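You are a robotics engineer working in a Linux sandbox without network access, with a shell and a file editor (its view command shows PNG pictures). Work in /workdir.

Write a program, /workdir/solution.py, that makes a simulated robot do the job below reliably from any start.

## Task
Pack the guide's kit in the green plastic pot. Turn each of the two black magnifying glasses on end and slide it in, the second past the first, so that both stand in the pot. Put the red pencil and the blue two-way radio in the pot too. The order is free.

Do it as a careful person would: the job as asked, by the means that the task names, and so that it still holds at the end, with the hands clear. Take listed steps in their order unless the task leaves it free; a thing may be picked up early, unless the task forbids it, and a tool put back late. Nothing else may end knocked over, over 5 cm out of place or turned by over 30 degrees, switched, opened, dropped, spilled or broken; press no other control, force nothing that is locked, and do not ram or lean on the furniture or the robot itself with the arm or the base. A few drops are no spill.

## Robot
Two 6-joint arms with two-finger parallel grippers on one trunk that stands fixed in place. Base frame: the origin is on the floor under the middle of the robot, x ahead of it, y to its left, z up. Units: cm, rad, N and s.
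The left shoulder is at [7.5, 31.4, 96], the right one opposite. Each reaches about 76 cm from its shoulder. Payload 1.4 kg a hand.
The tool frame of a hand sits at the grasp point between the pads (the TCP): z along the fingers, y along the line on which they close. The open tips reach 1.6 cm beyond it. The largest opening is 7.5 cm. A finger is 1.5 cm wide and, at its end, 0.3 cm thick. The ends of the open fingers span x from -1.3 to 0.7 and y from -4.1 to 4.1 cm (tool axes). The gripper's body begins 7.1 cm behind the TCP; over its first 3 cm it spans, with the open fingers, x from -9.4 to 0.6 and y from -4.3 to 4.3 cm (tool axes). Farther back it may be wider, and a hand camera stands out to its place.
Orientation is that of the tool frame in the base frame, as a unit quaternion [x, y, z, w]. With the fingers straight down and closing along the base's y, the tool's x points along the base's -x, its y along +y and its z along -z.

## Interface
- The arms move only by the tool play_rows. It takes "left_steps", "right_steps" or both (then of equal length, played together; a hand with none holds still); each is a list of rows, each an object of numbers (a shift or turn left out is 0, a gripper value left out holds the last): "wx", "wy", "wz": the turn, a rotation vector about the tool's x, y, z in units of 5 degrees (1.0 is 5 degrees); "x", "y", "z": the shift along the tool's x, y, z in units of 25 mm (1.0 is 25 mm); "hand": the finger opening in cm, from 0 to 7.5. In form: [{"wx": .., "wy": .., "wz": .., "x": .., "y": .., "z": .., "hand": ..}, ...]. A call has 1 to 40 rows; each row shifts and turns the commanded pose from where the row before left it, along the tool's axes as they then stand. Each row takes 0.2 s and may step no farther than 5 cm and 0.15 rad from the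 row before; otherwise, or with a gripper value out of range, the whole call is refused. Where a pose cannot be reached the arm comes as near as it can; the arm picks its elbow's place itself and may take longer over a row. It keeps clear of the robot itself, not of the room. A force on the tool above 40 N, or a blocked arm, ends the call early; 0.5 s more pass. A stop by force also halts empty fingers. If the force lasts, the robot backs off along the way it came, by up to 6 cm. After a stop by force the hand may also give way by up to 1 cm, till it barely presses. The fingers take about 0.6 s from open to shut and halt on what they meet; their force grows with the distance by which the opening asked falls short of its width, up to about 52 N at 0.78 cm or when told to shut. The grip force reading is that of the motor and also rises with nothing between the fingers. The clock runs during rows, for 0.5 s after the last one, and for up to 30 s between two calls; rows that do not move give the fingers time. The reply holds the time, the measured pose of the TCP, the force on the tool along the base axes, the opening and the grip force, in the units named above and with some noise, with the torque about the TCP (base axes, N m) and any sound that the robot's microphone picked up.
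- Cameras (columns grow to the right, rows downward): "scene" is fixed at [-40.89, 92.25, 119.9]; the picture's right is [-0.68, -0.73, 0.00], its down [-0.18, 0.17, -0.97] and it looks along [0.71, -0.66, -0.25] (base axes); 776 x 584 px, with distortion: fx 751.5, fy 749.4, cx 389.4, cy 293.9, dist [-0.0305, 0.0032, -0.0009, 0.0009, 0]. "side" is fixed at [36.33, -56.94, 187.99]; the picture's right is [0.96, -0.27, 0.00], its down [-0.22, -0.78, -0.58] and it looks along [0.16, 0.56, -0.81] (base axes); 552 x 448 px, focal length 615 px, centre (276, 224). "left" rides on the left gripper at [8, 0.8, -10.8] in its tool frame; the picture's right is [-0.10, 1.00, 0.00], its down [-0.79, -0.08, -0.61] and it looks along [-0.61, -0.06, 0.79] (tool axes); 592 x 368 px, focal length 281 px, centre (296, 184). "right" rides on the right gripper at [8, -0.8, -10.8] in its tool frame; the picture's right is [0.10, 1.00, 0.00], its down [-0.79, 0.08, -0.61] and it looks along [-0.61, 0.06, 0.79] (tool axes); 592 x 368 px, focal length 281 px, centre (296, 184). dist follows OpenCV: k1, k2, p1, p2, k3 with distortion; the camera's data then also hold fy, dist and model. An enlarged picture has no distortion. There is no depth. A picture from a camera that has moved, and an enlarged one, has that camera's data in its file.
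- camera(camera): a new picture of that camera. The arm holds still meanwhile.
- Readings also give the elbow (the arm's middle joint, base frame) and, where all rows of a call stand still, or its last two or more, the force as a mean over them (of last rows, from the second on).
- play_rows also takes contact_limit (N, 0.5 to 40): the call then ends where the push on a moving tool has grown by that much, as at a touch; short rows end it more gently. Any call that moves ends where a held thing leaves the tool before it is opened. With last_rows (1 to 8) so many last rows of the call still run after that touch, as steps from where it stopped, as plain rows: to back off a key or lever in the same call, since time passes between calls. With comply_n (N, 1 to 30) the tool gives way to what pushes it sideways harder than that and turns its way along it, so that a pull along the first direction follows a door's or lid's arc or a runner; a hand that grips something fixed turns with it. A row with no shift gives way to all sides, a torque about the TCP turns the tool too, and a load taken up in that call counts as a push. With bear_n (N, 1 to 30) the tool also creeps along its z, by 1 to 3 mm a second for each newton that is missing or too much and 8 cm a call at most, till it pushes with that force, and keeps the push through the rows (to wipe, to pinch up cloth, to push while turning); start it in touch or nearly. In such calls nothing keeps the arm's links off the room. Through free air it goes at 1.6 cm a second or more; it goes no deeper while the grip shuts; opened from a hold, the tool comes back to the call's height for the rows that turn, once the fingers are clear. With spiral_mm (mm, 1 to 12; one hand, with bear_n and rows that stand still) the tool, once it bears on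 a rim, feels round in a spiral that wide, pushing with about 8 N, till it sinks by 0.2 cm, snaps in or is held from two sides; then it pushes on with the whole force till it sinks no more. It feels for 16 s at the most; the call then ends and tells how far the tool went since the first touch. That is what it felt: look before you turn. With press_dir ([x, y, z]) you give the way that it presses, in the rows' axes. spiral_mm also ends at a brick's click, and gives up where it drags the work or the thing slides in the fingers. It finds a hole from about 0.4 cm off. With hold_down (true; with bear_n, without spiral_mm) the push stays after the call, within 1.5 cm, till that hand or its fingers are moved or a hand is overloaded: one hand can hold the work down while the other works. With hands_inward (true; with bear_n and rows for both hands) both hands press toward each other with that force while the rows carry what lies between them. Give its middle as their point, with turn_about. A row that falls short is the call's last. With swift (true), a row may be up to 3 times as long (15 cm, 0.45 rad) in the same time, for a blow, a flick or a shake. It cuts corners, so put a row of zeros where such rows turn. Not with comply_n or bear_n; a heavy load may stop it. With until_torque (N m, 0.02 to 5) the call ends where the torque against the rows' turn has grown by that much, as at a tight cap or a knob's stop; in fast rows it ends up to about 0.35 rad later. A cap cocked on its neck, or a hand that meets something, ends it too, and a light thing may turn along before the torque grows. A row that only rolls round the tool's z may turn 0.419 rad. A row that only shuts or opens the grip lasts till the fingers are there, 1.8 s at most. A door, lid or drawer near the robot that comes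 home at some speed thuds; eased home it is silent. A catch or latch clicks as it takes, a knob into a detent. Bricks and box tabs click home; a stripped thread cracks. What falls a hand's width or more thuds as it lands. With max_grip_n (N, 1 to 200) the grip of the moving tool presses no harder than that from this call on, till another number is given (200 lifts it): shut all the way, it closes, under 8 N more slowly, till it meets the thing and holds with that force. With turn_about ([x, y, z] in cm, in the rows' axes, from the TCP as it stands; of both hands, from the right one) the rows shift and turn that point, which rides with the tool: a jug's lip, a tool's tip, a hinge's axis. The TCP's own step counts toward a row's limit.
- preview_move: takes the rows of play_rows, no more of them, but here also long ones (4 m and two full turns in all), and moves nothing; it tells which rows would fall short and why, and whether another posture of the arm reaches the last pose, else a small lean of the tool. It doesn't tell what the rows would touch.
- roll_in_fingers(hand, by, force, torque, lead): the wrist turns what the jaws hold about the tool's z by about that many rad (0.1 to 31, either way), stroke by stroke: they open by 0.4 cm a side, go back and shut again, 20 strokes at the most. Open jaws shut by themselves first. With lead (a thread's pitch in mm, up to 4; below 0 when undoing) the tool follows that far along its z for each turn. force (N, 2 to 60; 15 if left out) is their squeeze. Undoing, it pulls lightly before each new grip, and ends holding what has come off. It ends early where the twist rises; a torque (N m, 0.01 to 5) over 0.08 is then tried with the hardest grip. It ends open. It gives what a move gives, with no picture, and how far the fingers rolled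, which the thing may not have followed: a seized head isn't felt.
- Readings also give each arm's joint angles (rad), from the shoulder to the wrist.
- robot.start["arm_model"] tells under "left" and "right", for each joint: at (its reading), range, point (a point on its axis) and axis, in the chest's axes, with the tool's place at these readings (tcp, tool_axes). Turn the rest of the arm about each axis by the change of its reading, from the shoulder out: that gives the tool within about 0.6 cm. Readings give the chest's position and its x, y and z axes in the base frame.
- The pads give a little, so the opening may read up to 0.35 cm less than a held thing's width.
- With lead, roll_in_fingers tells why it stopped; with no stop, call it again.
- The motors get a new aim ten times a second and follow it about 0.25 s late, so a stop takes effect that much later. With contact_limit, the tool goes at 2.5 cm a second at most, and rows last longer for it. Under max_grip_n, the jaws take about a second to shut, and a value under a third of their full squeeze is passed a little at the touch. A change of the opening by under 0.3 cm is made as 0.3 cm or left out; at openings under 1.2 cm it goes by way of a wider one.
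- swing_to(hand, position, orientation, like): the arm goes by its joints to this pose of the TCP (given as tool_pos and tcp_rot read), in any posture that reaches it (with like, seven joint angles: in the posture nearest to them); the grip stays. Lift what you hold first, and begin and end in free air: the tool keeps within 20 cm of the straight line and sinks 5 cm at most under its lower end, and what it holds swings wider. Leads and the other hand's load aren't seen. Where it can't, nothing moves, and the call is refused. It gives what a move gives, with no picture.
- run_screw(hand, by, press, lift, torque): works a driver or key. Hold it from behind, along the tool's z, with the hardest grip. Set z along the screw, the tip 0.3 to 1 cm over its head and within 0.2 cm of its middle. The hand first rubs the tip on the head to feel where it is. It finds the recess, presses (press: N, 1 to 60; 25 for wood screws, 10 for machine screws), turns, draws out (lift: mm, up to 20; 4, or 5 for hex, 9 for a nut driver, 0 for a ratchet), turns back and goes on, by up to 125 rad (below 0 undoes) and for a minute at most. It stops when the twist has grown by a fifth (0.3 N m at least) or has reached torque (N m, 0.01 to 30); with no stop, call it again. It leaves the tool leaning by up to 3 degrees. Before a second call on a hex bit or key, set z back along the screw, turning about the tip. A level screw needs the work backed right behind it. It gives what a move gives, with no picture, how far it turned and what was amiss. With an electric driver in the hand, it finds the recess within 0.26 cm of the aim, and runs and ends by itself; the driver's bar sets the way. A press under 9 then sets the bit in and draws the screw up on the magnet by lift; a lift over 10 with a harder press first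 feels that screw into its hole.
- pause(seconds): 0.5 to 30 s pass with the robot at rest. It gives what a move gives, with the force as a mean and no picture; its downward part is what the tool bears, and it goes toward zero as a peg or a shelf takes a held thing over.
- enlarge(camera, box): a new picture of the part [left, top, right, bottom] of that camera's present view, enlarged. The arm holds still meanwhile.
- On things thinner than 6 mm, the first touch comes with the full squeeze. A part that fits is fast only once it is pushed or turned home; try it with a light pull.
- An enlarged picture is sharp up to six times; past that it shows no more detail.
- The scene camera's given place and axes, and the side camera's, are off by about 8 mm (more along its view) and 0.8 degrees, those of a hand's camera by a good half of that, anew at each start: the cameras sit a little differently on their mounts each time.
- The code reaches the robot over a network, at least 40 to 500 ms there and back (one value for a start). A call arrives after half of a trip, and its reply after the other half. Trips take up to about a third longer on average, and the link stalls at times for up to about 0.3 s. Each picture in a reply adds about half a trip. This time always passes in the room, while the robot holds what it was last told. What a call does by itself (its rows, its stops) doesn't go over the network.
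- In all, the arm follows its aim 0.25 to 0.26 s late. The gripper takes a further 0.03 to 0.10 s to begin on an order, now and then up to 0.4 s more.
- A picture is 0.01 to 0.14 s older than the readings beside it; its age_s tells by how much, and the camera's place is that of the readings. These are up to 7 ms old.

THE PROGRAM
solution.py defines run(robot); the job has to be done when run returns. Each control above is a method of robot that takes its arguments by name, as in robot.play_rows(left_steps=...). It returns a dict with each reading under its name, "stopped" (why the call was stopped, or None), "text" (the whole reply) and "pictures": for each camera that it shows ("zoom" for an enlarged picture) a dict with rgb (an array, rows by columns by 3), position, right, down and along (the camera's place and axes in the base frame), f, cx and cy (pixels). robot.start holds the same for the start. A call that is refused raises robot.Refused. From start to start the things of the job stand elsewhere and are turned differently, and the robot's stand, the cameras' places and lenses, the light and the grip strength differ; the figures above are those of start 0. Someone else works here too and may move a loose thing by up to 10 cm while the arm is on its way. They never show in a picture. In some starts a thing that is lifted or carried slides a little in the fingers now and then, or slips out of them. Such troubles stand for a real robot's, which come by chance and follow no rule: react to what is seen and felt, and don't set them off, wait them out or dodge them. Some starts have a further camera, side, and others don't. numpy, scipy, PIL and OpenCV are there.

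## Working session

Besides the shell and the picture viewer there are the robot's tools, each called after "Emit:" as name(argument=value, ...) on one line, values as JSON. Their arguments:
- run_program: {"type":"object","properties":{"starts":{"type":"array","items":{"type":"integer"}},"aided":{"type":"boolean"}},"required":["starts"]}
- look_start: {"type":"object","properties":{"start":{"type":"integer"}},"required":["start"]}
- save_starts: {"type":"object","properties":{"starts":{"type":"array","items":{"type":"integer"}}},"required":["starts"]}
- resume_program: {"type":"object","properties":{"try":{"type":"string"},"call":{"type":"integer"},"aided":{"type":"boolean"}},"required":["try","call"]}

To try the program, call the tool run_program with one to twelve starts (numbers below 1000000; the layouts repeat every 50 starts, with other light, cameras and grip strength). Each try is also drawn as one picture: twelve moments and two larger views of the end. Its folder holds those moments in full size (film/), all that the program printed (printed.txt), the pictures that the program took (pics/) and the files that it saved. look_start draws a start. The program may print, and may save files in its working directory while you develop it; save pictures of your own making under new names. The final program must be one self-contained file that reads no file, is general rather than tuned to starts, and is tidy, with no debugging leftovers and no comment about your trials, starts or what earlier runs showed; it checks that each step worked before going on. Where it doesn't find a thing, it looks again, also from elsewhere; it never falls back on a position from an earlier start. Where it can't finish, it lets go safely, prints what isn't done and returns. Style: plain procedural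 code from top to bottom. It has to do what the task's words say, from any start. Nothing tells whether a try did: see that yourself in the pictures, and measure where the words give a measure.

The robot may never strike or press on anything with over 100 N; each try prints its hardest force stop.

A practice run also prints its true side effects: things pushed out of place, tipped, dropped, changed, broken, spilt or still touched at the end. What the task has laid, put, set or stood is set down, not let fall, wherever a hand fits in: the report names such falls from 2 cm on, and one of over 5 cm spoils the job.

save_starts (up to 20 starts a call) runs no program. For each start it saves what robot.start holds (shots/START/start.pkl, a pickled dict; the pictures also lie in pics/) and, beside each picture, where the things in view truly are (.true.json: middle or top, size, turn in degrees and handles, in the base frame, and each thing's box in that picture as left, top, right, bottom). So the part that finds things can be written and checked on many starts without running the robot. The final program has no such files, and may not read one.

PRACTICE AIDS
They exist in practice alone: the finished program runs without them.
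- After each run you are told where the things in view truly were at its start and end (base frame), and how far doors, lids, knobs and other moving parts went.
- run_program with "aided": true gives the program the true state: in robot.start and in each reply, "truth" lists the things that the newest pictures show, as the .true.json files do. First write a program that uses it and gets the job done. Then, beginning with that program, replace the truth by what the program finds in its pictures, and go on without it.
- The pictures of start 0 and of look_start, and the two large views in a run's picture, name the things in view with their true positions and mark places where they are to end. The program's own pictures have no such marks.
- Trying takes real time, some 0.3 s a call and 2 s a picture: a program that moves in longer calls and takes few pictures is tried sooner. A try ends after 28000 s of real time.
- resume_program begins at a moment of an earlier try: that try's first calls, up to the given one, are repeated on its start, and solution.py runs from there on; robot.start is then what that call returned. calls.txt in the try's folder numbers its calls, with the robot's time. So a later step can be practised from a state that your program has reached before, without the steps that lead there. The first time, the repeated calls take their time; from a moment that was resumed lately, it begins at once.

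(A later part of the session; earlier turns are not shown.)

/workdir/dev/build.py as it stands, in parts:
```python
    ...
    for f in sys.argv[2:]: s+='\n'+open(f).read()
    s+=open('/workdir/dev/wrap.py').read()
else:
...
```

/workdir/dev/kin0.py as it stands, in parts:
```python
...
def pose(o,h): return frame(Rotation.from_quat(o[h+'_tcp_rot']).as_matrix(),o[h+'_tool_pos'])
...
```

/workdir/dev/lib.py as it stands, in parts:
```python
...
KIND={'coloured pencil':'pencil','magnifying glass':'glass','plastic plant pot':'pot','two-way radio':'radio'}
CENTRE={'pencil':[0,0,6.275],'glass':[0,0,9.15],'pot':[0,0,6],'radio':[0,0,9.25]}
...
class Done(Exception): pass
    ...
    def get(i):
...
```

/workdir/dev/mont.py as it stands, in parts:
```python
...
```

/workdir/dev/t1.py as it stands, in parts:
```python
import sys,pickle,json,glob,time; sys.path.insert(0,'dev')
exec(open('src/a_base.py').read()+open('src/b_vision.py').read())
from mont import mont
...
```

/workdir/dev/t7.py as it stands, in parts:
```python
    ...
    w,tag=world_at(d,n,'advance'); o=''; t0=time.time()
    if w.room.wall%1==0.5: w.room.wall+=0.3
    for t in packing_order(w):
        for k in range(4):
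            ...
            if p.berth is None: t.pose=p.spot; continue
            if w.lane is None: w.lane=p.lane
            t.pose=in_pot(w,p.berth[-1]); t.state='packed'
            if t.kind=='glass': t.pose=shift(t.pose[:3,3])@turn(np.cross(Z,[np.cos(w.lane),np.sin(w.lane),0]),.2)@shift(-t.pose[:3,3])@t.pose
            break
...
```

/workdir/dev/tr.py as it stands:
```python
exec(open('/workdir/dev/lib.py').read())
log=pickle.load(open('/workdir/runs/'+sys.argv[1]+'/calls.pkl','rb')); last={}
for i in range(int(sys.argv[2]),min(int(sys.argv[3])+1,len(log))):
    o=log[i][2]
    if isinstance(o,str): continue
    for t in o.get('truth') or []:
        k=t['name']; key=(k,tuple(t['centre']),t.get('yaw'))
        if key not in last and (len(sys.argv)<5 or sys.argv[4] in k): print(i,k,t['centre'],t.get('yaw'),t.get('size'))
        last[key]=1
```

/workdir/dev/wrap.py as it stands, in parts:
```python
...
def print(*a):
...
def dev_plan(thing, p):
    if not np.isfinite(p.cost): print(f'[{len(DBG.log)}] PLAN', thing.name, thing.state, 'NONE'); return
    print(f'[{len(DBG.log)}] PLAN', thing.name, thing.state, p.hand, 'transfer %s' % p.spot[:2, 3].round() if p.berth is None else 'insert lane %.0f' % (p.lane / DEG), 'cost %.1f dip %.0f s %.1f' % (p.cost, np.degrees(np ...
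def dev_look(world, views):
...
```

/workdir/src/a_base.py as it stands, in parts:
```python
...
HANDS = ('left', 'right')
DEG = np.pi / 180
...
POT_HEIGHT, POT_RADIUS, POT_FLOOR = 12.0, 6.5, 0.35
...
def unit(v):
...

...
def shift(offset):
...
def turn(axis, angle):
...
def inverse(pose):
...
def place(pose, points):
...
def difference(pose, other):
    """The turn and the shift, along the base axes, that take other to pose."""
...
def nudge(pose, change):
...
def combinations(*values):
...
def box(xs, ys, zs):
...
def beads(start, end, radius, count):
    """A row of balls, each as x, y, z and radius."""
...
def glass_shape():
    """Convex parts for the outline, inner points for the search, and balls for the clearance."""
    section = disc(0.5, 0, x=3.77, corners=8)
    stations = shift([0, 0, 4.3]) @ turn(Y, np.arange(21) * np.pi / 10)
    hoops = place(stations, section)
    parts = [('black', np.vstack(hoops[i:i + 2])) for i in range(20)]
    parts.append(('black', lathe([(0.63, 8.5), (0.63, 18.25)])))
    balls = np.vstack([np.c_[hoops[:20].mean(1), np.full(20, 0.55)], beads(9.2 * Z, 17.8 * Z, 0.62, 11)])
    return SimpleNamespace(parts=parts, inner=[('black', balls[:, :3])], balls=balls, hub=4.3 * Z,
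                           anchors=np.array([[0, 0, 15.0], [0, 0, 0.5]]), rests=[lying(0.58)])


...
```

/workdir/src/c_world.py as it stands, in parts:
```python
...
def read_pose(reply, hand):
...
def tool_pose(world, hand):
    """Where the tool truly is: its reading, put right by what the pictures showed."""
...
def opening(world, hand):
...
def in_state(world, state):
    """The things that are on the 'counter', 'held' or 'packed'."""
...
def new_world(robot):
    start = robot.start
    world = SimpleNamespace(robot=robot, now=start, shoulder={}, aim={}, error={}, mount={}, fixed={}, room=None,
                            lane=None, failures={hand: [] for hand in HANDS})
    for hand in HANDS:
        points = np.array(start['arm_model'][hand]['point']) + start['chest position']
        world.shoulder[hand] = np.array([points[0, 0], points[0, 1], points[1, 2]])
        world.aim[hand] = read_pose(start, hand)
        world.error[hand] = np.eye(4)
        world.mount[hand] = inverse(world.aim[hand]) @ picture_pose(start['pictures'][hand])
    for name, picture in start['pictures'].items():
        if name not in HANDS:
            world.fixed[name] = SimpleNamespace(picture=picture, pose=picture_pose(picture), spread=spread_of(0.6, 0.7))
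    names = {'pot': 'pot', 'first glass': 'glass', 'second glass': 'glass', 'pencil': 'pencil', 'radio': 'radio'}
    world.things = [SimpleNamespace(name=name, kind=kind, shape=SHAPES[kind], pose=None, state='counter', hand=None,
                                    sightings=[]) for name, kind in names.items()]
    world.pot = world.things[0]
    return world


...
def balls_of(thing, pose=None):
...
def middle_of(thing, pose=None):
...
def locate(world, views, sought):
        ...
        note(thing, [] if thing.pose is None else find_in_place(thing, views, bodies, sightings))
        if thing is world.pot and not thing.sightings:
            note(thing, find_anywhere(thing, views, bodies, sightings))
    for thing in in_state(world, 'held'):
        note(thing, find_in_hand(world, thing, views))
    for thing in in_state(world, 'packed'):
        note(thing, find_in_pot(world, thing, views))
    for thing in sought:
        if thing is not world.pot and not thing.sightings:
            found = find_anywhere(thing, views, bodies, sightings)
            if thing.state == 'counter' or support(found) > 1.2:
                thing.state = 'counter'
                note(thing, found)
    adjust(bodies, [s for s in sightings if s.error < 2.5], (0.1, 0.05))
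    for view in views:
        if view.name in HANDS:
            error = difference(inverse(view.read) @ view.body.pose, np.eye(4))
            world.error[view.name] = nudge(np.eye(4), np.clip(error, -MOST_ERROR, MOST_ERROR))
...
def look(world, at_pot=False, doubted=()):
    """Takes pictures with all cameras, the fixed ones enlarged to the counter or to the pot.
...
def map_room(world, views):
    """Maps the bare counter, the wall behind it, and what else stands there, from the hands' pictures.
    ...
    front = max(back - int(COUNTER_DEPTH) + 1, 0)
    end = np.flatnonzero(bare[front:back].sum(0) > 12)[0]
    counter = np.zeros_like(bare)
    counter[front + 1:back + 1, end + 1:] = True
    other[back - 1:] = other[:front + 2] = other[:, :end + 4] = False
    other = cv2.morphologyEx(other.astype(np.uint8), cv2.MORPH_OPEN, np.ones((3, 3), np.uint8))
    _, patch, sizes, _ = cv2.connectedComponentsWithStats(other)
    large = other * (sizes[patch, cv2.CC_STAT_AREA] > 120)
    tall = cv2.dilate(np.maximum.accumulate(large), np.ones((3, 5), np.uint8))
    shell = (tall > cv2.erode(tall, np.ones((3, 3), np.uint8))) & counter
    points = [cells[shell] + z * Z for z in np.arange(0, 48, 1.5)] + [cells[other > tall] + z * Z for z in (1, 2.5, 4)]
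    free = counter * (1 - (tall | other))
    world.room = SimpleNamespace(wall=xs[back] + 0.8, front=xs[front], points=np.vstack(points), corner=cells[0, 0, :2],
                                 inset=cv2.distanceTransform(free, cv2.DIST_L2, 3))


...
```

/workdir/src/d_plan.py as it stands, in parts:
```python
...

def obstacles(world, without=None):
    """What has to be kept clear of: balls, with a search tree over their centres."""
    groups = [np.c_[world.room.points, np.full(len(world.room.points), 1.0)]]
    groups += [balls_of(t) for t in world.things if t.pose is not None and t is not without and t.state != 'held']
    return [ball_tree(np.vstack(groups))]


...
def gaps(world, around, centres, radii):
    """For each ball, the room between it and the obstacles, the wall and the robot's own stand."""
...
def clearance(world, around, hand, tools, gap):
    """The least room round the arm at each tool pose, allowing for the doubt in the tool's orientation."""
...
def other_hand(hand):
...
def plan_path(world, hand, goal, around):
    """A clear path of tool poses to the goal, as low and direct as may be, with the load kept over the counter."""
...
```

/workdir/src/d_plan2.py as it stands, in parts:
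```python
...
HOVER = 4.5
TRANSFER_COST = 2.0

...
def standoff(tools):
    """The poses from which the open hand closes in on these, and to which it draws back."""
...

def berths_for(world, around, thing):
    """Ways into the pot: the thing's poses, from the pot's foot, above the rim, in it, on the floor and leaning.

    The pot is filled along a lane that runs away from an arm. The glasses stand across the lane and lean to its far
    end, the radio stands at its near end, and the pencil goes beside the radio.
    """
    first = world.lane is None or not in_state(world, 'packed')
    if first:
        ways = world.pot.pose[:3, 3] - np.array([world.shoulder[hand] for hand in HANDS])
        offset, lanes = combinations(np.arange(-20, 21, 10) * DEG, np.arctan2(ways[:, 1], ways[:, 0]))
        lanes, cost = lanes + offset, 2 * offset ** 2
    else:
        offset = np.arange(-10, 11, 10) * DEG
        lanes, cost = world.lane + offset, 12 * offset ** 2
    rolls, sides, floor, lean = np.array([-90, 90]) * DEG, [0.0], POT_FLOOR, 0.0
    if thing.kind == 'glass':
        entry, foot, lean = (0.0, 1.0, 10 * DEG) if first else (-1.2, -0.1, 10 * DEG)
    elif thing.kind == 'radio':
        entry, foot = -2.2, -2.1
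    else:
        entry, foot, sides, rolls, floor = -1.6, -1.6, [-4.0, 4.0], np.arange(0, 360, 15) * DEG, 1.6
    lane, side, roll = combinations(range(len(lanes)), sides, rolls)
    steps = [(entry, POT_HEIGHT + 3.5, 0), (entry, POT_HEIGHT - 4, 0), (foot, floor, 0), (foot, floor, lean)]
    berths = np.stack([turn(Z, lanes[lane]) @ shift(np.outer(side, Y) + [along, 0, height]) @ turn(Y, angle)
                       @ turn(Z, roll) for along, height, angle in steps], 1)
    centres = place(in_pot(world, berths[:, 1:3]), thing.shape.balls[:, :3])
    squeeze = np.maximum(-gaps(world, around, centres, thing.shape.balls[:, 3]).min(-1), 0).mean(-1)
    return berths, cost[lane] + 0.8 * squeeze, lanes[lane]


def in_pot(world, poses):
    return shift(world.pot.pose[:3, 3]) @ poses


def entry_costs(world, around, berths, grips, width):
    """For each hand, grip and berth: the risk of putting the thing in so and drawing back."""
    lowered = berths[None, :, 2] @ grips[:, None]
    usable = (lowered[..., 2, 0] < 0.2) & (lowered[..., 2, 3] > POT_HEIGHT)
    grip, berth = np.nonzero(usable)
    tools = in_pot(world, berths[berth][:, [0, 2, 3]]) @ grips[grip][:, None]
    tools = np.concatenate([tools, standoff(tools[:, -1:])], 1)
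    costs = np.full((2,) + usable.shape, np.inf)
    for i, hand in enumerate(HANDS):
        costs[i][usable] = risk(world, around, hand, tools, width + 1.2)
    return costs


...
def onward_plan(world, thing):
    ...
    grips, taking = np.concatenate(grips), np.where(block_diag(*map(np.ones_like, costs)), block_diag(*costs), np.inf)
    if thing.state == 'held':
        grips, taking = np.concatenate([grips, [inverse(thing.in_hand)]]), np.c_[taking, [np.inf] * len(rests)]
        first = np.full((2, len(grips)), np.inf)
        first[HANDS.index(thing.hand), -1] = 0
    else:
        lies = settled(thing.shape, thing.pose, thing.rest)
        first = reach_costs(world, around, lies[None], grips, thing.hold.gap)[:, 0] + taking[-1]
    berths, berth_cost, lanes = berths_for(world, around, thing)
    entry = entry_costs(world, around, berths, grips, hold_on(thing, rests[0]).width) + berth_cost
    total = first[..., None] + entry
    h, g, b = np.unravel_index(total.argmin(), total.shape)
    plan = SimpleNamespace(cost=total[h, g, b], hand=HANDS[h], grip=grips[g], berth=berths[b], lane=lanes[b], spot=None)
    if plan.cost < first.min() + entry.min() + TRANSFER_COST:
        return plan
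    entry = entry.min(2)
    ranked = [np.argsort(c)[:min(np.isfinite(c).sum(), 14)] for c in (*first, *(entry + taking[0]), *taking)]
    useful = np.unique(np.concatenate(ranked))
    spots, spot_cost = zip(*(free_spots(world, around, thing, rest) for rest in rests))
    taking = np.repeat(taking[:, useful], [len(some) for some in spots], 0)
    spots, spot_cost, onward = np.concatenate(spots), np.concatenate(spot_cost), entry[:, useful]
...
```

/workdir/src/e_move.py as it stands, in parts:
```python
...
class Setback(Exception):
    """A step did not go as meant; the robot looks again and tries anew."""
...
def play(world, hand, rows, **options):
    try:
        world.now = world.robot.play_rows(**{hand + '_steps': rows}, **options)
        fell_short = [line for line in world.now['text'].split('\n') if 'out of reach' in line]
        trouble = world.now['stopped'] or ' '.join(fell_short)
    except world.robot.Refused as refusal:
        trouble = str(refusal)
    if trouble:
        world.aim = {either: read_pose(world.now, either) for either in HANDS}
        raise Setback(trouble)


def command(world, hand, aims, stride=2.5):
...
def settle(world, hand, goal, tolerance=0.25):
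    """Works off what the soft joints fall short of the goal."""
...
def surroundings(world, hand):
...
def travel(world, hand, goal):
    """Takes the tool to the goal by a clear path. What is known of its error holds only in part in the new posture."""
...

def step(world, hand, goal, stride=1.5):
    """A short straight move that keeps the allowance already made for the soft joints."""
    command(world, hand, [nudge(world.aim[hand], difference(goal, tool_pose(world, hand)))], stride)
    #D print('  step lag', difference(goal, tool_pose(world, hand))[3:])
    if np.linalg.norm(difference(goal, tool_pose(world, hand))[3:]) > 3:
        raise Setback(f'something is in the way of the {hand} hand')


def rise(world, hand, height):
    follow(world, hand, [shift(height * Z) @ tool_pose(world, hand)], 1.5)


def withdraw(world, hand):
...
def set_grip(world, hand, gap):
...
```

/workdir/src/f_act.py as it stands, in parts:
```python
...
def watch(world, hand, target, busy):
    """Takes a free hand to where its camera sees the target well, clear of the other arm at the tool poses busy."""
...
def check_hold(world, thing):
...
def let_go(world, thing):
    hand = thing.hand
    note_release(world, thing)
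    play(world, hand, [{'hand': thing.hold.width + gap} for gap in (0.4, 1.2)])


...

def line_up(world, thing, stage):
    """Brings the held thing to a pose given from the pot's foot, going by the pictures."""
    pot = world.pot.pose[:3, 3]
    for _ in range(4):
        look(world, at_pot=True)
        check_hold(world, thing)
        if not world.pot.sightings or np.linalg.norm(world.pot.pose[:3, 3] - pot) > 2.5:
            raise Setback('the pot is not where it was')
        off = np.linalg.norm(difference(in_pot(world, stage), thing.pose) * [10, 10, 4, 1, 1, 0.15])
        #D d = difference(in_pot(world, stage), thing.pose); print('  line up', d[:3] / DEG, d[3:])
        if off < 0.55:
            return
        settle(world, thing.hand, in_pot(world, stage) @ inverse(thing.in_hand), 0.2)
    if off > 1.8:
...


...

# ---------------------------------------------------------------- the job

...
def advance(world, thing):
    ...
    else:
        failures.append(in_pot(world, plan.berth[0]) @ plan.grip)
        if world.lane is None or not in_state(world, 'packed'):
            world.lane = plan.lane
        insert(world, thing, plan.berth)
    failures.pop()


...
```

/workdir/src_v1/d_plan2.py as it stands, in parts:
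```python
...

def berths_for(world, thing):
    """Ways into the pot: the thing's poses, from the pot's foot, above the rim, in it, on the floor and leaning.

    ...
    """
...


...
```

View /workdir/dev/m1.png

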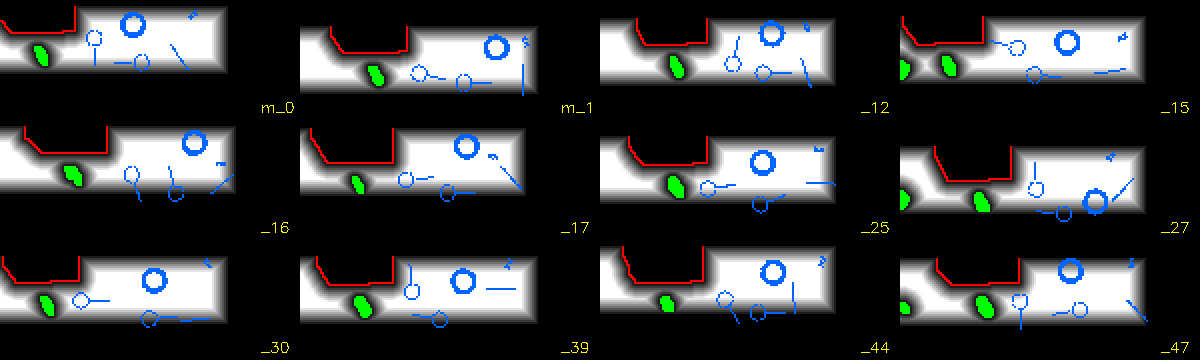

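```bash
cd /workdir && sed -i 's/np.ones((3, 5), np.uint8))/np.ones((3, 7), np.uint8))/' src/c_world.py && cat > dev/t13.py <<'E'
exec(open('/workdir/dev/lib.py').read())
rows={}
for d in sys.argv[1:]:
    log=pickle.load(open(d+'/calls.pkl','rb')); states,room=pickle.load(open(d+'/states.pkl','rb')); looks=pickle.load(open(d+'/looks.pkl','rb'))
    frozen=None
    for n,tag,b in states:
        if tag[0]=='advance' or not tag[1]: frozen=None; continue
        w=pickle.loads(b); held=[(i,t) for i,t in enumerate(w.things) if t.state=='held']
        if not held: continue
        i,t=held[0]; L=[l for l in looks if l[0]>n][0]; fit=L[2][i][2]; pot=L[2][0][2]
        now=read_pose(w.now,t.hand)@w.error[t.hand]@t.in_hand
        h=now[2,3]-70
        if h>13.5: frozen=None; stage='above'
        else:
            stage='within' if h>5 else 'down'
            if frozen is None: frozen=w.error[t.hand]@t.in_hand
            now=read_pose(w.now,t.hand)@frozen
        tr=[x for k in range(n,L[0]) if not isinstance(log[k][2],str) for x in log[k][2].get('truth') or []]
        P=[x for x in tr if KIND.get(x['name'])=='pot']; C=[np.array(x['centre']) for x in tr if KIND.get(x['name'])==t.kind]
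        if not P or not C: continue
        e0=pot[:3,3]+6*Z-P[0]['centre']
        e=[min((place(p,np.array([CENTRE[t.kind]]))[0]-c-e0 for c in C),key=np.linalg.norm) for p in (now,fit)]
        rows.setdefault((t.kind,stage),[]).append([np.linalg.norm(e[0][:2]),abs(e[0][2]),np.linalg.norm(e[1][:2]),abs(e[1][2])])
for k in sorted(rows):
    r=np.array(rows[k]); print(k,len(r),'frozen xy,z | fit xy,z: median',np.median(r,0),'p90',np.percentile(r,90,axis=0),'max',r.max(0))
E
python3 dev/t13.py runs/013_*
```

```text
('glass', 'above') 50 frozen xy,z | fit xy,z: median [0.37 0.37 0.17 0.1 ] p90 [1.25 1.64 0.25 0.19] max [1.69 2.74 0.39 0.36]
('glass', 'down') 28 frozen xy,z | fit xy,z: median [0.34 0.24 0.29 0.16] p90 [0.62 0.44 1.65 1.23] max [0.98 0.62 1.96 3.2 ]
('glass', 'within') 27 frozen xy,z | fit xy,z: median [0.22 0.11 0.12 0.12] p90 [0.37 0.31 0.19 0.2 ] max [0.41 0.65 0.22 0.24]
('pencil', 'above') 36 frozen xy,z | fit xy,z: median [0.26 0.47 0.13 0.58] p90 [0.94 1.53 0.47 0.75] max [1.28 1.84 1.57 1.12]
('pencil', 'down') 19 frozen xy,z | fit xy,z: median [0.33 0.74 0.88 0.83] p90 [0.77 0.94 2.93 2.1 ] max [1.55 1.   3.46 2.47]
('pencil', 'within') 26 frozen xy,z | fit xy,z: median [0.19 0.63 0.2  0.57] p90 [0.53 0.72 0.31 3.11] max [0.63 0.73 0.56 9.56]
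('radio', 'above') 38 frozen xy,z | fit xy,z: median [0.32 0.24 0.17 0.1 ] p90 [0.85 0.57 0.47 0.25] max [1.3  2.96 0.94 0.55]
('radio', 'down') 11 frozen xy,z | fit xy,z: median [0.28 0.14 0.1  0.26] p90 [0.49 0.21 0.34 0.38] max [0.62 0.31 0.42 0.5 ]
('radio', 'within') 32 frozen xy,z | fit xy,z: median [0.36 0.13 0.17 0.13] p90 [1.32 0.59 0.52 0.43] max [3.76 0.86 1.02 0.68]
```

```bash
cd /workdir && for s in 12 0; do tail -22 runs/013_start$s/log.txt | grep -v "step lag" | sed 's/gla[^ ]*\( [-0-9. ]*)\)\?//g' | cut -c1-190 | head -14; echo; done
```

```text
[245] look pot/c:sc8si9le8ri8([63.4,-1.0],-3.0)   pen/h:si7(0.4 -2.8 0.7) rad/p:si8le5(-0.0 -0.0 -0.0) err [ 2  3 -1] [ 0  1 -5]
  seen off [22.9 11.   2.9] [-1.4  5.2 -1.5]
[250] look pot/c:sc8si9le8ri8([63.4,-1.0],-3.0)   pen/h:(0.7 -2.6 0.8) rad/p:si8le5(-0.1 0.0 0.1) err [ 2  3 -1] [ 0  1 -2]
  seen off [22.8 12.2  0.2] [-2.1  5.  -1. ]
[256] look pot/c:sc8si9le7([63.3,-1.2],-3.0)   rad/p:sc5si6le7(0.1 -0.1 0.1) err [ 2  2 -1] [ 0  1 -2]
[260] look pot/c:sc9si9le8ri9([63.3,-1.2],-3.0)   rad/p:sc8si7le6(0.2 -0.2 0.1) err [ 3  2 -1] [ 0  1 -1]
[267] look pot/c:sc8si9([63.3,-1.2],-3.0)   rad/p:sc6si6ri5(0.2 -0.1 0.1) err [ 1  2 -1] [-1  0 -1]
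[272] look pot/c:sc8si9le8([63.3,-1.2],-3.0)   rad/p:sc7si7le5ri5(0.2 -0.1 0.1) err [ 1  1 -2] [-1  0 -1]
[278] look pot/c:sc8si9le7ri8([63.3,-1.2],-3.0)   rad/p:sc6si6le7(0.2 -0.1 0.0) err [-1  1 -2] [0 0 0]
[284] look pot/c:sc8si9le8ri8([63.3,-1.2],-3.0)   rad/p:sc7si6ri7(0.1 -0.1 0.1) err [-1  1 -2] [ 2  0 -1]
[290] look pot/c:sc8si9le9ri7([63.3,-1.2],-3.0)   rad/p:sc7si6le6(0.2 0.3 0.5) err [-1  0 -2] [-2 -2  1]
[295] look pot/c:sc8si9le8ri7([63.3,-1.2],-3.0)   rad/p:sc7si6le6(0.2 -0.1 0.0) err [-2  1 -2] [ 3  1 -2]
[299] look pot/c:sc8si9le8ri8([63.3,-1.2],-3.0)   rad/p:sc7si5le4ri4(0.2 0.2 0.4) err [-2  1 -1] [ 2  0 -1]
[304] look pot/c:sc8si9le8ri8([63.3,-1.2],-3.0)   rad/p:sc6si6le6(0.2 0.3 0.5) err [-2  1 -1] [ 2  0 -1]

[326] look pot/c:sc9si9ri8([67.2,18.5],5.0)   pen/h:si9(0.9 2.5 -0.8) rad/p:si6ri4(0.2 0.2 0.4) err [-3 -5 -4] [ 2 -1  2]
  seen off [-29.7   9.2   4.3] [-2.  -5.2 -1.5]
[331] look pot/c:sc9si8le8ri8([67.2,18.5],5.0)   pen/h:(0.3 3.4 -1.1) rad/p:si9ri4(0.1 0.2 0.4) err [-2  5 -2] [ 2 -2  2]
  seen off [-30.4  -0.4   5.6] [-0.4 -6.1 -0. ]
[337] look pot/c:sc8si9le9ri7([67.0,18.6],5.0)(0.8 0.2 0.0)   rad/p:si8le5ri6(0.0 0.2 0.3) err [-1  5 -2] [ 2 -1  2]
[341] look pot/c:sc8si9le9ri7([67.0,18.6],5.0)(0.9 0.2 -0.0)   rad/p:si8le5ri5(-0.1 0.0 0.3) err [-1  5 -1] [ 2 -2  2]
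[347] look pot/c:sc8si9le8ri7([67.0,18.6],5.0)   rad/p:sc7si7ri5(-0.1 0.1 0.2) err [-2  2  0] [ 2 -2  2]
[352] look pot/c:sc8si9le9ri7([67.0,18.6],5.0)   rad/p:sc8si5le9(-0.1 -0.0 0.3) err [1 3 4] [ 2 -2  2]
[358] look pot/c:sc8si9le8([67.0,18.6],5.0)   rad/p:sc8si7(-0.1 -0.1 0.1) err [-1  3  1] [ 1 -1  1]
[364] look pot/c:sc8si9le9ri8([67.0,18.6],5.0)(0.8 0.2 -0.0)   rad/p:sc7si7le7ri5(-0.0 -0.0 0.3) err [0 5 2] [ 2 -2  1]
[370] look pot/c:sc8si9le8ri9([67.0,18.6],5.0)   rad/p:sc7si6(-0.1 -0.0 0.1) err [-2  3  1] [3 1 0]
[375] look pot/c:sc8si9le8ri7([67.0,18.6],5.0)   rad/p:sc7si7ri4(-0.1 0.0 0.3) err [-2  3  0] [ 2 -1  1]
[379] look pot/c:sc8si9le8ri8([67.0,18.6],5.0)   rad/p:sc7si7ri5(-0.1 0.0 0.2) err [-2  3  1] [ 2 -1  1]
[384] look pot/c:sc8si9le8ri8([67.0,18.6],5.0)   rad/p:sc8si7ri6(-0.1 -0.0 0.2) err [-2  3  1] [ 3 -1  1]
```

```bash
cd /workdir && cp -r src src_v2 && python3 - <<'E'
import re
def sub(p,a,b,new):
    s=open(p).read(); i=s.index(a); j=s.index(b,i); open(p,'w').write(s[:i]+new+s[j:])
def rep(p,a,b):
    s=open(p).read(); assert s.count(a)==1,(p,a,s.count(a)); open(p,'w').write(s.replace(a,b))

rep('src/a_base.py','''    balls = np.vstack([np.c_[hoops[:20].mean(1), np.full(20, 0.55)], beads(9.2 * Z, 17.8 * Z, 0.62, 11)])
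    return SimpleNamespace(parts=parts, inner=[('black', balls[:, :3])], balls=balls, hub=4.3 * Z,
''','''    black = np.vstack([np.c_[hoops[:20].mean(1), np.full(20, 0.55)], beads(9.2 * Z, 17.8 * Z, 0.62, 11)])
    lens = np.c_[box([-2, 0, 2], [0], [2.3, 4.3, 6.3]), np.full(9, 0.55)]
    return SimpleNamespace(parts=parts, inner=[('black', black[:, :3])], balls=np.vstack([black, lens]), hub=4.3 * Z,
''')

sub('src/d_plan2.py','def berths_for','def in_pot','''def berths_for(world, around, thing):
    """The best ways into the pot and their costs. Each is the thing's poses, from the pot's foot, on its way down.

    The pot is filled along a lane that runs away from an arm, or the way that the glasses in it lean. The glasses
    stand across the lane and lean to its far end, the radio stands at its near end, and the pencil goes in a gap.
    """
    leans = [other.pose[:2, 2] for other in in_state(world, 'packed') if other.kind == 'glass']
    ways = [sum(leans)] if leans else [(world.pot.pose[:3, 3] - world.shoulder[hand])[:2] for hand in HANDS]
    onward, floor, lean, strictness, rolls = 0.0, POT_FLOOR, 0.0, 10.0 if leans else 4.0, np.array([-90, 90]) * DEG
    if thing.kind == 'glass':
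        entries, onward, lean = [-1.2 if leans else 0.0], 1.05, 10 * DEG
    elif thing.kind == 'radio':
        entries = [-2.15]
    else:
        entries, floor, strictness, rolls = [-1.4, -2.7, -4.0], 1.6, 0.0, np.arange(0, 360, 20) * DEG
    lane, entry = combinations(np.arange(0, 360, 10) * DEG, entries)
    stages = [(0, POT_HEIGHT + 3.5, 0), (0, POT_HEIGHT - 4, 0), (0.5, floor + 3.5, 0), (1, floor, 0), (1, floor, lean)]
    berths = np.stack([turn(Z, lane) @ shift(np.outer(entry + share * onward, X) + height * Z) @ turn(Y, angle)
                       for share, height, angle in stages], 1)
    centres = place(in_pot(world, berths[:, :-1] @ turn(Z, rolls[0])), thing.shape.balls[:, :3])
    squeeze = np.maximum(0.4 - gaps(world, around, centres, thing.shape.balls[:, 3]).min(-1), 0).sum(-1)
    askew = 1 - (unit(np.array(ways)) @ [np.cos(lane), np.sin(lane)]).max(0)
    cost = np.minimum(strictness * askew, 2.0) + 0.7 * squeeze
    best = np.argsort(cost)[:10]
    berths = berths[best, None] @ turn(Z, rolls)[:, None]
    return berths.reshape(-1, len(stages), 4, 4), np.repeat(cost[best] - cost.min(), len(rolls))


''')
rep('src/d_plan2.py','lowered = berths[None, :, 2] @ grips[:, None]','lowered = berths[None, :, -2] @ grips[:, None]')
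rep('src/d_plan2.py','berths[berth][:, [0, 2, 3]]','berths[berth][:, [0, -2, -1]]')
rep('src/d_plan2.py','berths, berth_cost, lanes = berths_for','berths, berth_cost = berths_for')
rep('src/d_plan2.py','berth=berths[b], lane=lanes[b], spot=None)','berth=berths[b], spot=None)')
rep('src/c_world.py','lane=None, failures','failures')
rep('src/f_act.py','''        if world.lane is None or not in_state(world, 'packed'):
            world.lane = plan.lane
''','')
rep('src/c_world.py','''        if thing is not world.pot and not thing.sightings:
            found = find_anywhere''','''        if thing is not world.pot and (thing.state == 'packed' or not thing.sightings):
            found = find_anywhere''')

rep('src/e_move.py','''        fell_short = [line for line in world.now['text'].split('\\n') if 'out of reach' in line]
        trouble = world.now['stopped'] or ' '.join(fell_short)
''','''        warnings = [line for line in world.now['text'].split('\\n') if 'out of reach' in line or 'leant' in line]
        trouble = world.now['stopped'] or ' '.join(warnings)
''')
sub('src/e_move.py','def step(','def rise','''def step(world, hand, goal, stride=1.5, leeway=3.0):
    """A short straight move that keeps the allowance made for the soft joints. If it is held up, it stops pressing."""
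    command(world, hand, [nudge(world.aim[hand], difference(goal, tool_pose(world, hand)))], stride)
    #D print('  step lag', difference(goal, tool_pose(world, hand))[3:])
    if np.linalg.norm(difference(goal, tool_pose(world, hand))[3:]) > leeway:
        command(world, hand, [read_pose(world.now, hand)])
        raise Setback(f'something is in the way of the {hand} hand')


''')
rep('src/f_act.py','''    play(world, hand, [{'hand': thing.hold.width + gap} for gap in (0.4, 1.2)])
''','''    for gap in (0.4, 1.2):
        with suppress(Setback):
            set_grip(world, hand, thing.hold.width + gap)
''')
sub('src/f_act.py','def line_up','# ---------------------------------------------------------------- the job','''def check_pot(world, place_before, leeway):
    if not world.pot.sightings or np.linalg.norm(world.pot.pose[:3, 3] - place_before) > leeway:
        raise Setback('the pot is not where it was')


def line_up(world, thing, berth):
    """Brings the held thing over its berth, going by the pictures. Gives the berth, rolled a little to suit it."""
    pot = world.pot.pose[:3, 3]
    for _ in range(5):
        look(world, at_pot=True)
        check_hold(world, thing)
        check_pot(world, pot, 2.5)
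        rolled = berth @ turn(Z, np.clip(difference(thing.pose, berth[0])[2], -8 * DEG, 8 * DEG))
        off = np.linalg.norm(difference(in_pot(world, rolled[0]), thing.pose) * [10, 10, 4, 1, 1, 0.15])
        #D d = difference(in_pot(world, rolled[0]), thing.pose); print('  line up', d[:3] / DEG, d[3:])
        if off < 0.55:
            break
        settle(world, thing.hand, in_pot(world, rolled[0]) @ inverse(thing.in_hand), 0.2)
    if off > 1.5:
        raise Setback(f'the {thing.name} cannot be lined up with the pot')
    return rolled


def check_way_in(world, thing, pot, leeway):
    """Makes sure that neither pot nor thing is pushed aside. Half hidden, the thing shows too poorly to steer by."""
    in_hand, error = thing.in_hand, dict(world.error)
    expected = tool_pose(world, thing.hand) @ in_hand
    look(world, at_pot=True)
    aside = np.linalg.norm((middle_of(thing) - middle_of(thing, expected))[:2])
    #D print('  aside %.1f pot %.1f' % (aside, np.linalg.norm(world.pot.pose[:3, 3] - pot)))
    thing.pose, thing.in_hand, world.error = expected, in_hand, error
    check_hold(world, thing)
    check_pot(world, pot, 1.0)
    if aside > leeway:
        raise Setback(f'the {thing.name} has met something in the pot')


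def insert(world, thing, berth):
    """Slides the held thing down into the pot and lets it go on the floor, or on what it meets just above that."""
    hand = thing.hand
    tools = in_pot(world, berth) @ inverse(thing.in_hand)
    path = plan_path(world, hand, tools[0], obstacles(world))
    if path is None:
        raise Setback(f'no clear way to the pot with the {thing.name}')
    watch(world, other_hand(hand), world.pot.pose[:3, 3] + 14 * Z, [*path[::4], standoff(tools[-1]), tools[-2]])
    travel(world, hand, tools[0])
    berth = line_up(world, thing, berth)
    pot = world.pot.pose[:3, 3]
    _, within, deep, down, leaning = tools = in_pot(world, berth) @ inverse(thing.in_hand)
    if clearance(world, surroundings(world, hand), hand, tools[-2:], opening(world, hand)).min() < -1:
        raise Setback(f'no room for the hand as the {thing.name} now sits in it')
    step(world, hand, within)
    check_way_in(world, thing, pot, 1.8)
    step(world, hand, deep, 1.0, 2.0)
    check_way_in(world, thing, pot, np.inf)
    with suppress(Setback):
        step(world, hand, shift(1.0 * Z) @ down, 1.0, 1.5)
        step(world, hand, shift(0.2 * Z) @ leaning, 1.0, 1.5)
    let_go(world, thing)
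    withdraw(world, hand)
    look(world, at_pot=True)


''')
rep('dev/wrap.py',"'insert lane %.0f' % (p.lane / DEG)","'insert at %s' % p.berth[0, :2, 3].round(1)")
s=open('dev/t7.py').read()
s=s.replace("            if w.lane is None: w.lane=p.lane\n","            lane=p.berth[-1][:3,2]*[1,1,0]; o+='@%s'%p.berth[0,:2,3].round(1)\n").replace("np.cross(Z,[np.cos(w.lane),np.sin(w.lane),0])","np.cross(Z,unit(lane))")
s=s.replace("    if w.room.wall%1==0.5: w.room.wall+=0.3\n","    f='/workdir/dev/room_%s.pkl'%d.split('start')[1]\n    if d.startswith('runs/013'): w0,_=pickle.load(open(f,'rb')); map_room(w0,w0.V); w.room=w0.room\n")
open('dev/t7.py','w').write(s)
E
(python3 dev/t7.py runs/013_start{0,1,12,15,16,17} > /tmp/a.txt & python3 dev/t7.py runs/013_start{25,27,30,39,44,47} > /tmp/b.txt; wait; cat /tmp/a.txt /tmp/b.txt)
```

```text
_start0  lD1.1/d-0/s15@[0. 0.] | lT4.6/d-0/s15 lD1.1/d-0/s15@[-0.9 -0.8] | rD2.4/d-0/s15@[-1.4 -1.6] | lD1.6/d12/s12@[-1.7  2.1] | 7s
_start1  lD1.1/d-0/s15@[0. 0.] | lD1.3/d-6/s15@[-0.9  0.8] | rD1.1/d30/s15@[-1.6  1.4] | rD1.5/d12/s12@[-3.1 -2.6] | 10s
start12  rD1.5/d18/s15@[0. 0.] | lT4.8/d-24/s15 lD1.2/d-6/s15@[-1.  -0.6] | rD1.9/d10/s15@[-2.  -0.7] | rD1.9/d-0/s12@[ 1.4 -3.8] | 8s
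start15  lD1.1/d6/s15@[0. 0.] | lT4.9/d-42/s14 lD1.1/d6/s15@[-1.   0.6] | rD1.2/d20/s15@[-1.9  1.1] | rD1.3/d24/s12@[-2.6 -3.1] | 9s
start16  rT5.3/d-30/s14 rD1.3/d-0/s15@[0. 0.] | lT5.3/d24/s15 rD1.3/d-0/s15@[-1.1 -0.4] | rD1.1/d30/s15@[-2.  -0.7] | rD1.6/d6/s12@[-2.   3.5] | 6s
start17  lD1.1/d-0/s15@[0. 0.] | lD1.1/d-0/s15@[-1.   0.6] | lD1.2/d20/s15@[-1.9  1.1] | rD2.7/d-0/s12@[-3.1 -2.6] | 6s
start25  rD1.1/d6/s15@[0. 0.] | lD1.1/d-0/s15@[-1.  -0.6] | rD1.1/d30/s15@[-1.9 -1.1] | rD1.4/d12/s12@[ 1.4 -3.8] | 9s
start27  lD1.1/d18/s15@[0. 0.] | lT4.7/d-18/s15 lD1.1/d12/s15@[-0.8  0.9] | rD1.2/d40/s15@[-1.4  1.6] | rD1.6/d12/s12@[-0.5 -1.3] | 10s
start30  lD1.1/d6/s15@[0. 0.] | lD1.2/d6/s15@[-1.1  0.4] | rD1.9/d20/s15@[-2.   0.7] | rD1.4/d24/s12@[-2.  -3.5] | 8s
start39  lD1.1/d6/s15@[0. 0.] | lT4.8/d-36/s14 lD1.1/d6/s15@[-1.   0.6] | rD1.8/d10/s15@[-1.6  1.4] | rD1.3/d18/s12@[-1.4 -2.3] | 10s
start44  lD1.4/d-6/s15@[0. 0.] | lD2.2/d24/s17@[-1.   0.6] | rD1.2/d20/s15@[-1.9  1.1] | rT4.9/d-0/s12 rD1.3/d24/s12@[-2.  -3.5] | 11s
start47  rD1.4/d-6/s15@[0. 0.] | rD4.0/d24/s17@[-1.  -0.6] | rD1.5/d10/s15@[-1.9 -1.1] | rD1.5/d6/s12@[-2.6  3.1] | 8s
```

```bash
cd /workdir && cat > dev/ed.py <<'E'
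def sub(p,a,b,new):
    p='/workdir/'+p; s=open(p).read(); i=s.index(a); j=s.index(b,i); open(p,'w').write(s[:i]+new+s[j:])
def rep(p,a,b):
    p='/workdir/'+p; s=open(p).read(); assert s.count(a)==1,(p,a,s.count(a)); open(p,'w').write(s.replace(a,b))
E
python3 - <<'E'
exec(open('dev/ed.py').read())
rep('src/d_plan.py','def obstacles(world, without=None):','def obstacles(world, *without):')
rep('src/d_plan.py',"""    groups += [balls_of(t) for t in world.things if t.pose is not None and t is not without and t.state != 'held']
""","""    standing = [t for t in world.things if t.pose is not None and t.state != 'held']
    groups += [balls_of(t) for t in standing if not any(t is other for other in without)]
""")
rep('src/d_plan2.py','def berths_for(world, around, thing):','def berths_for(world, thing):')
rep('src/d_plan2.py','berths_for(world, around, thing)\n','berths_for(world, thing)\n')
rep('src/d_plan2.py','''    squeeze = np.maximum(0.4 - gaps(world, around, centres, thing.shape.balls[:, 3]).min(-1), 0).sum(-1)
''','''    room = gaps(world, obstacles(world, thing, world.pot), centres, thing.shape.balls[:, 3]).min(-1)
    squeeze = np.maximum(0.5 - room, 0).sum(-1)
''')
rep('src/d_plan2.py','TRANSFER_COST = 2.0','TRANSFER_COST = 1.3')
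E
(python3 dev/t7.py runs/013_start{0,17,27} > /tmp/a.txt & python3 dev/t7.py runs/013_start{39,44,47} > /tmp/b.txt; wait; cat /tmp/a.txt /tmp/b.txt); python3 dev/build.py dbg
```

```text
_start0  lD1.1/d-0/s15@[0. 0.] | lT3.9/d-0/s15 lD1.1/d-0/s15@[-0.9 -0.8] | lD2.4/d-0/s17@[-1.6 -1.4] | lD1.7/d18/s12@[-3.1  2.6] | 6s
start17  lD1.1/d-0/s15@[0. 0.] | lD1.1/d-0/s15@[-1.1  0.4] | lD1.2/d20/s15@[-2.   0.7] | rD2.9/d-0/s12@[-2.  -3.5] | 7s
start27  lD1.1/d18/s15@[0. 0.] | lT4.0/d-18/s15 lD1.1/d12/s15@[-0.8  0.9] | rD1.2/d40/s15@[-1.4  1.6] | rD1.6/d12/s12@[-3.5 -2. ] | 10s
start39  lD1.1/d6/s15@[0. 0.] | lT4.1/d-36/s14 lD1.1/d6/s15@[-1.   0.6] | rD1.9/d10/s15@[-1.6  1.4] | rD1.3/d18/s12@[-2.6 -3.1] | 10s
start44  lD1.4/d-6/s15@[0. 0.] | lD2.2/d24/s17@[-1.   0.6] | rD1.2/d20/s15@[-1.9  1.1] | rT4.2/d-0/s12 rD1.3/d18/s12@[-2.6 -3.1] | 11s
start47  rD1.4/d-6/s15@[0. 0.] | rD4.0/d24/s17@[-1.  -0.6] | rD1.5/d10/s15@[-1.9 -1.1] | rD1.5/d6/s12@[-2.6  3.1] | 7s
1683 lines
```

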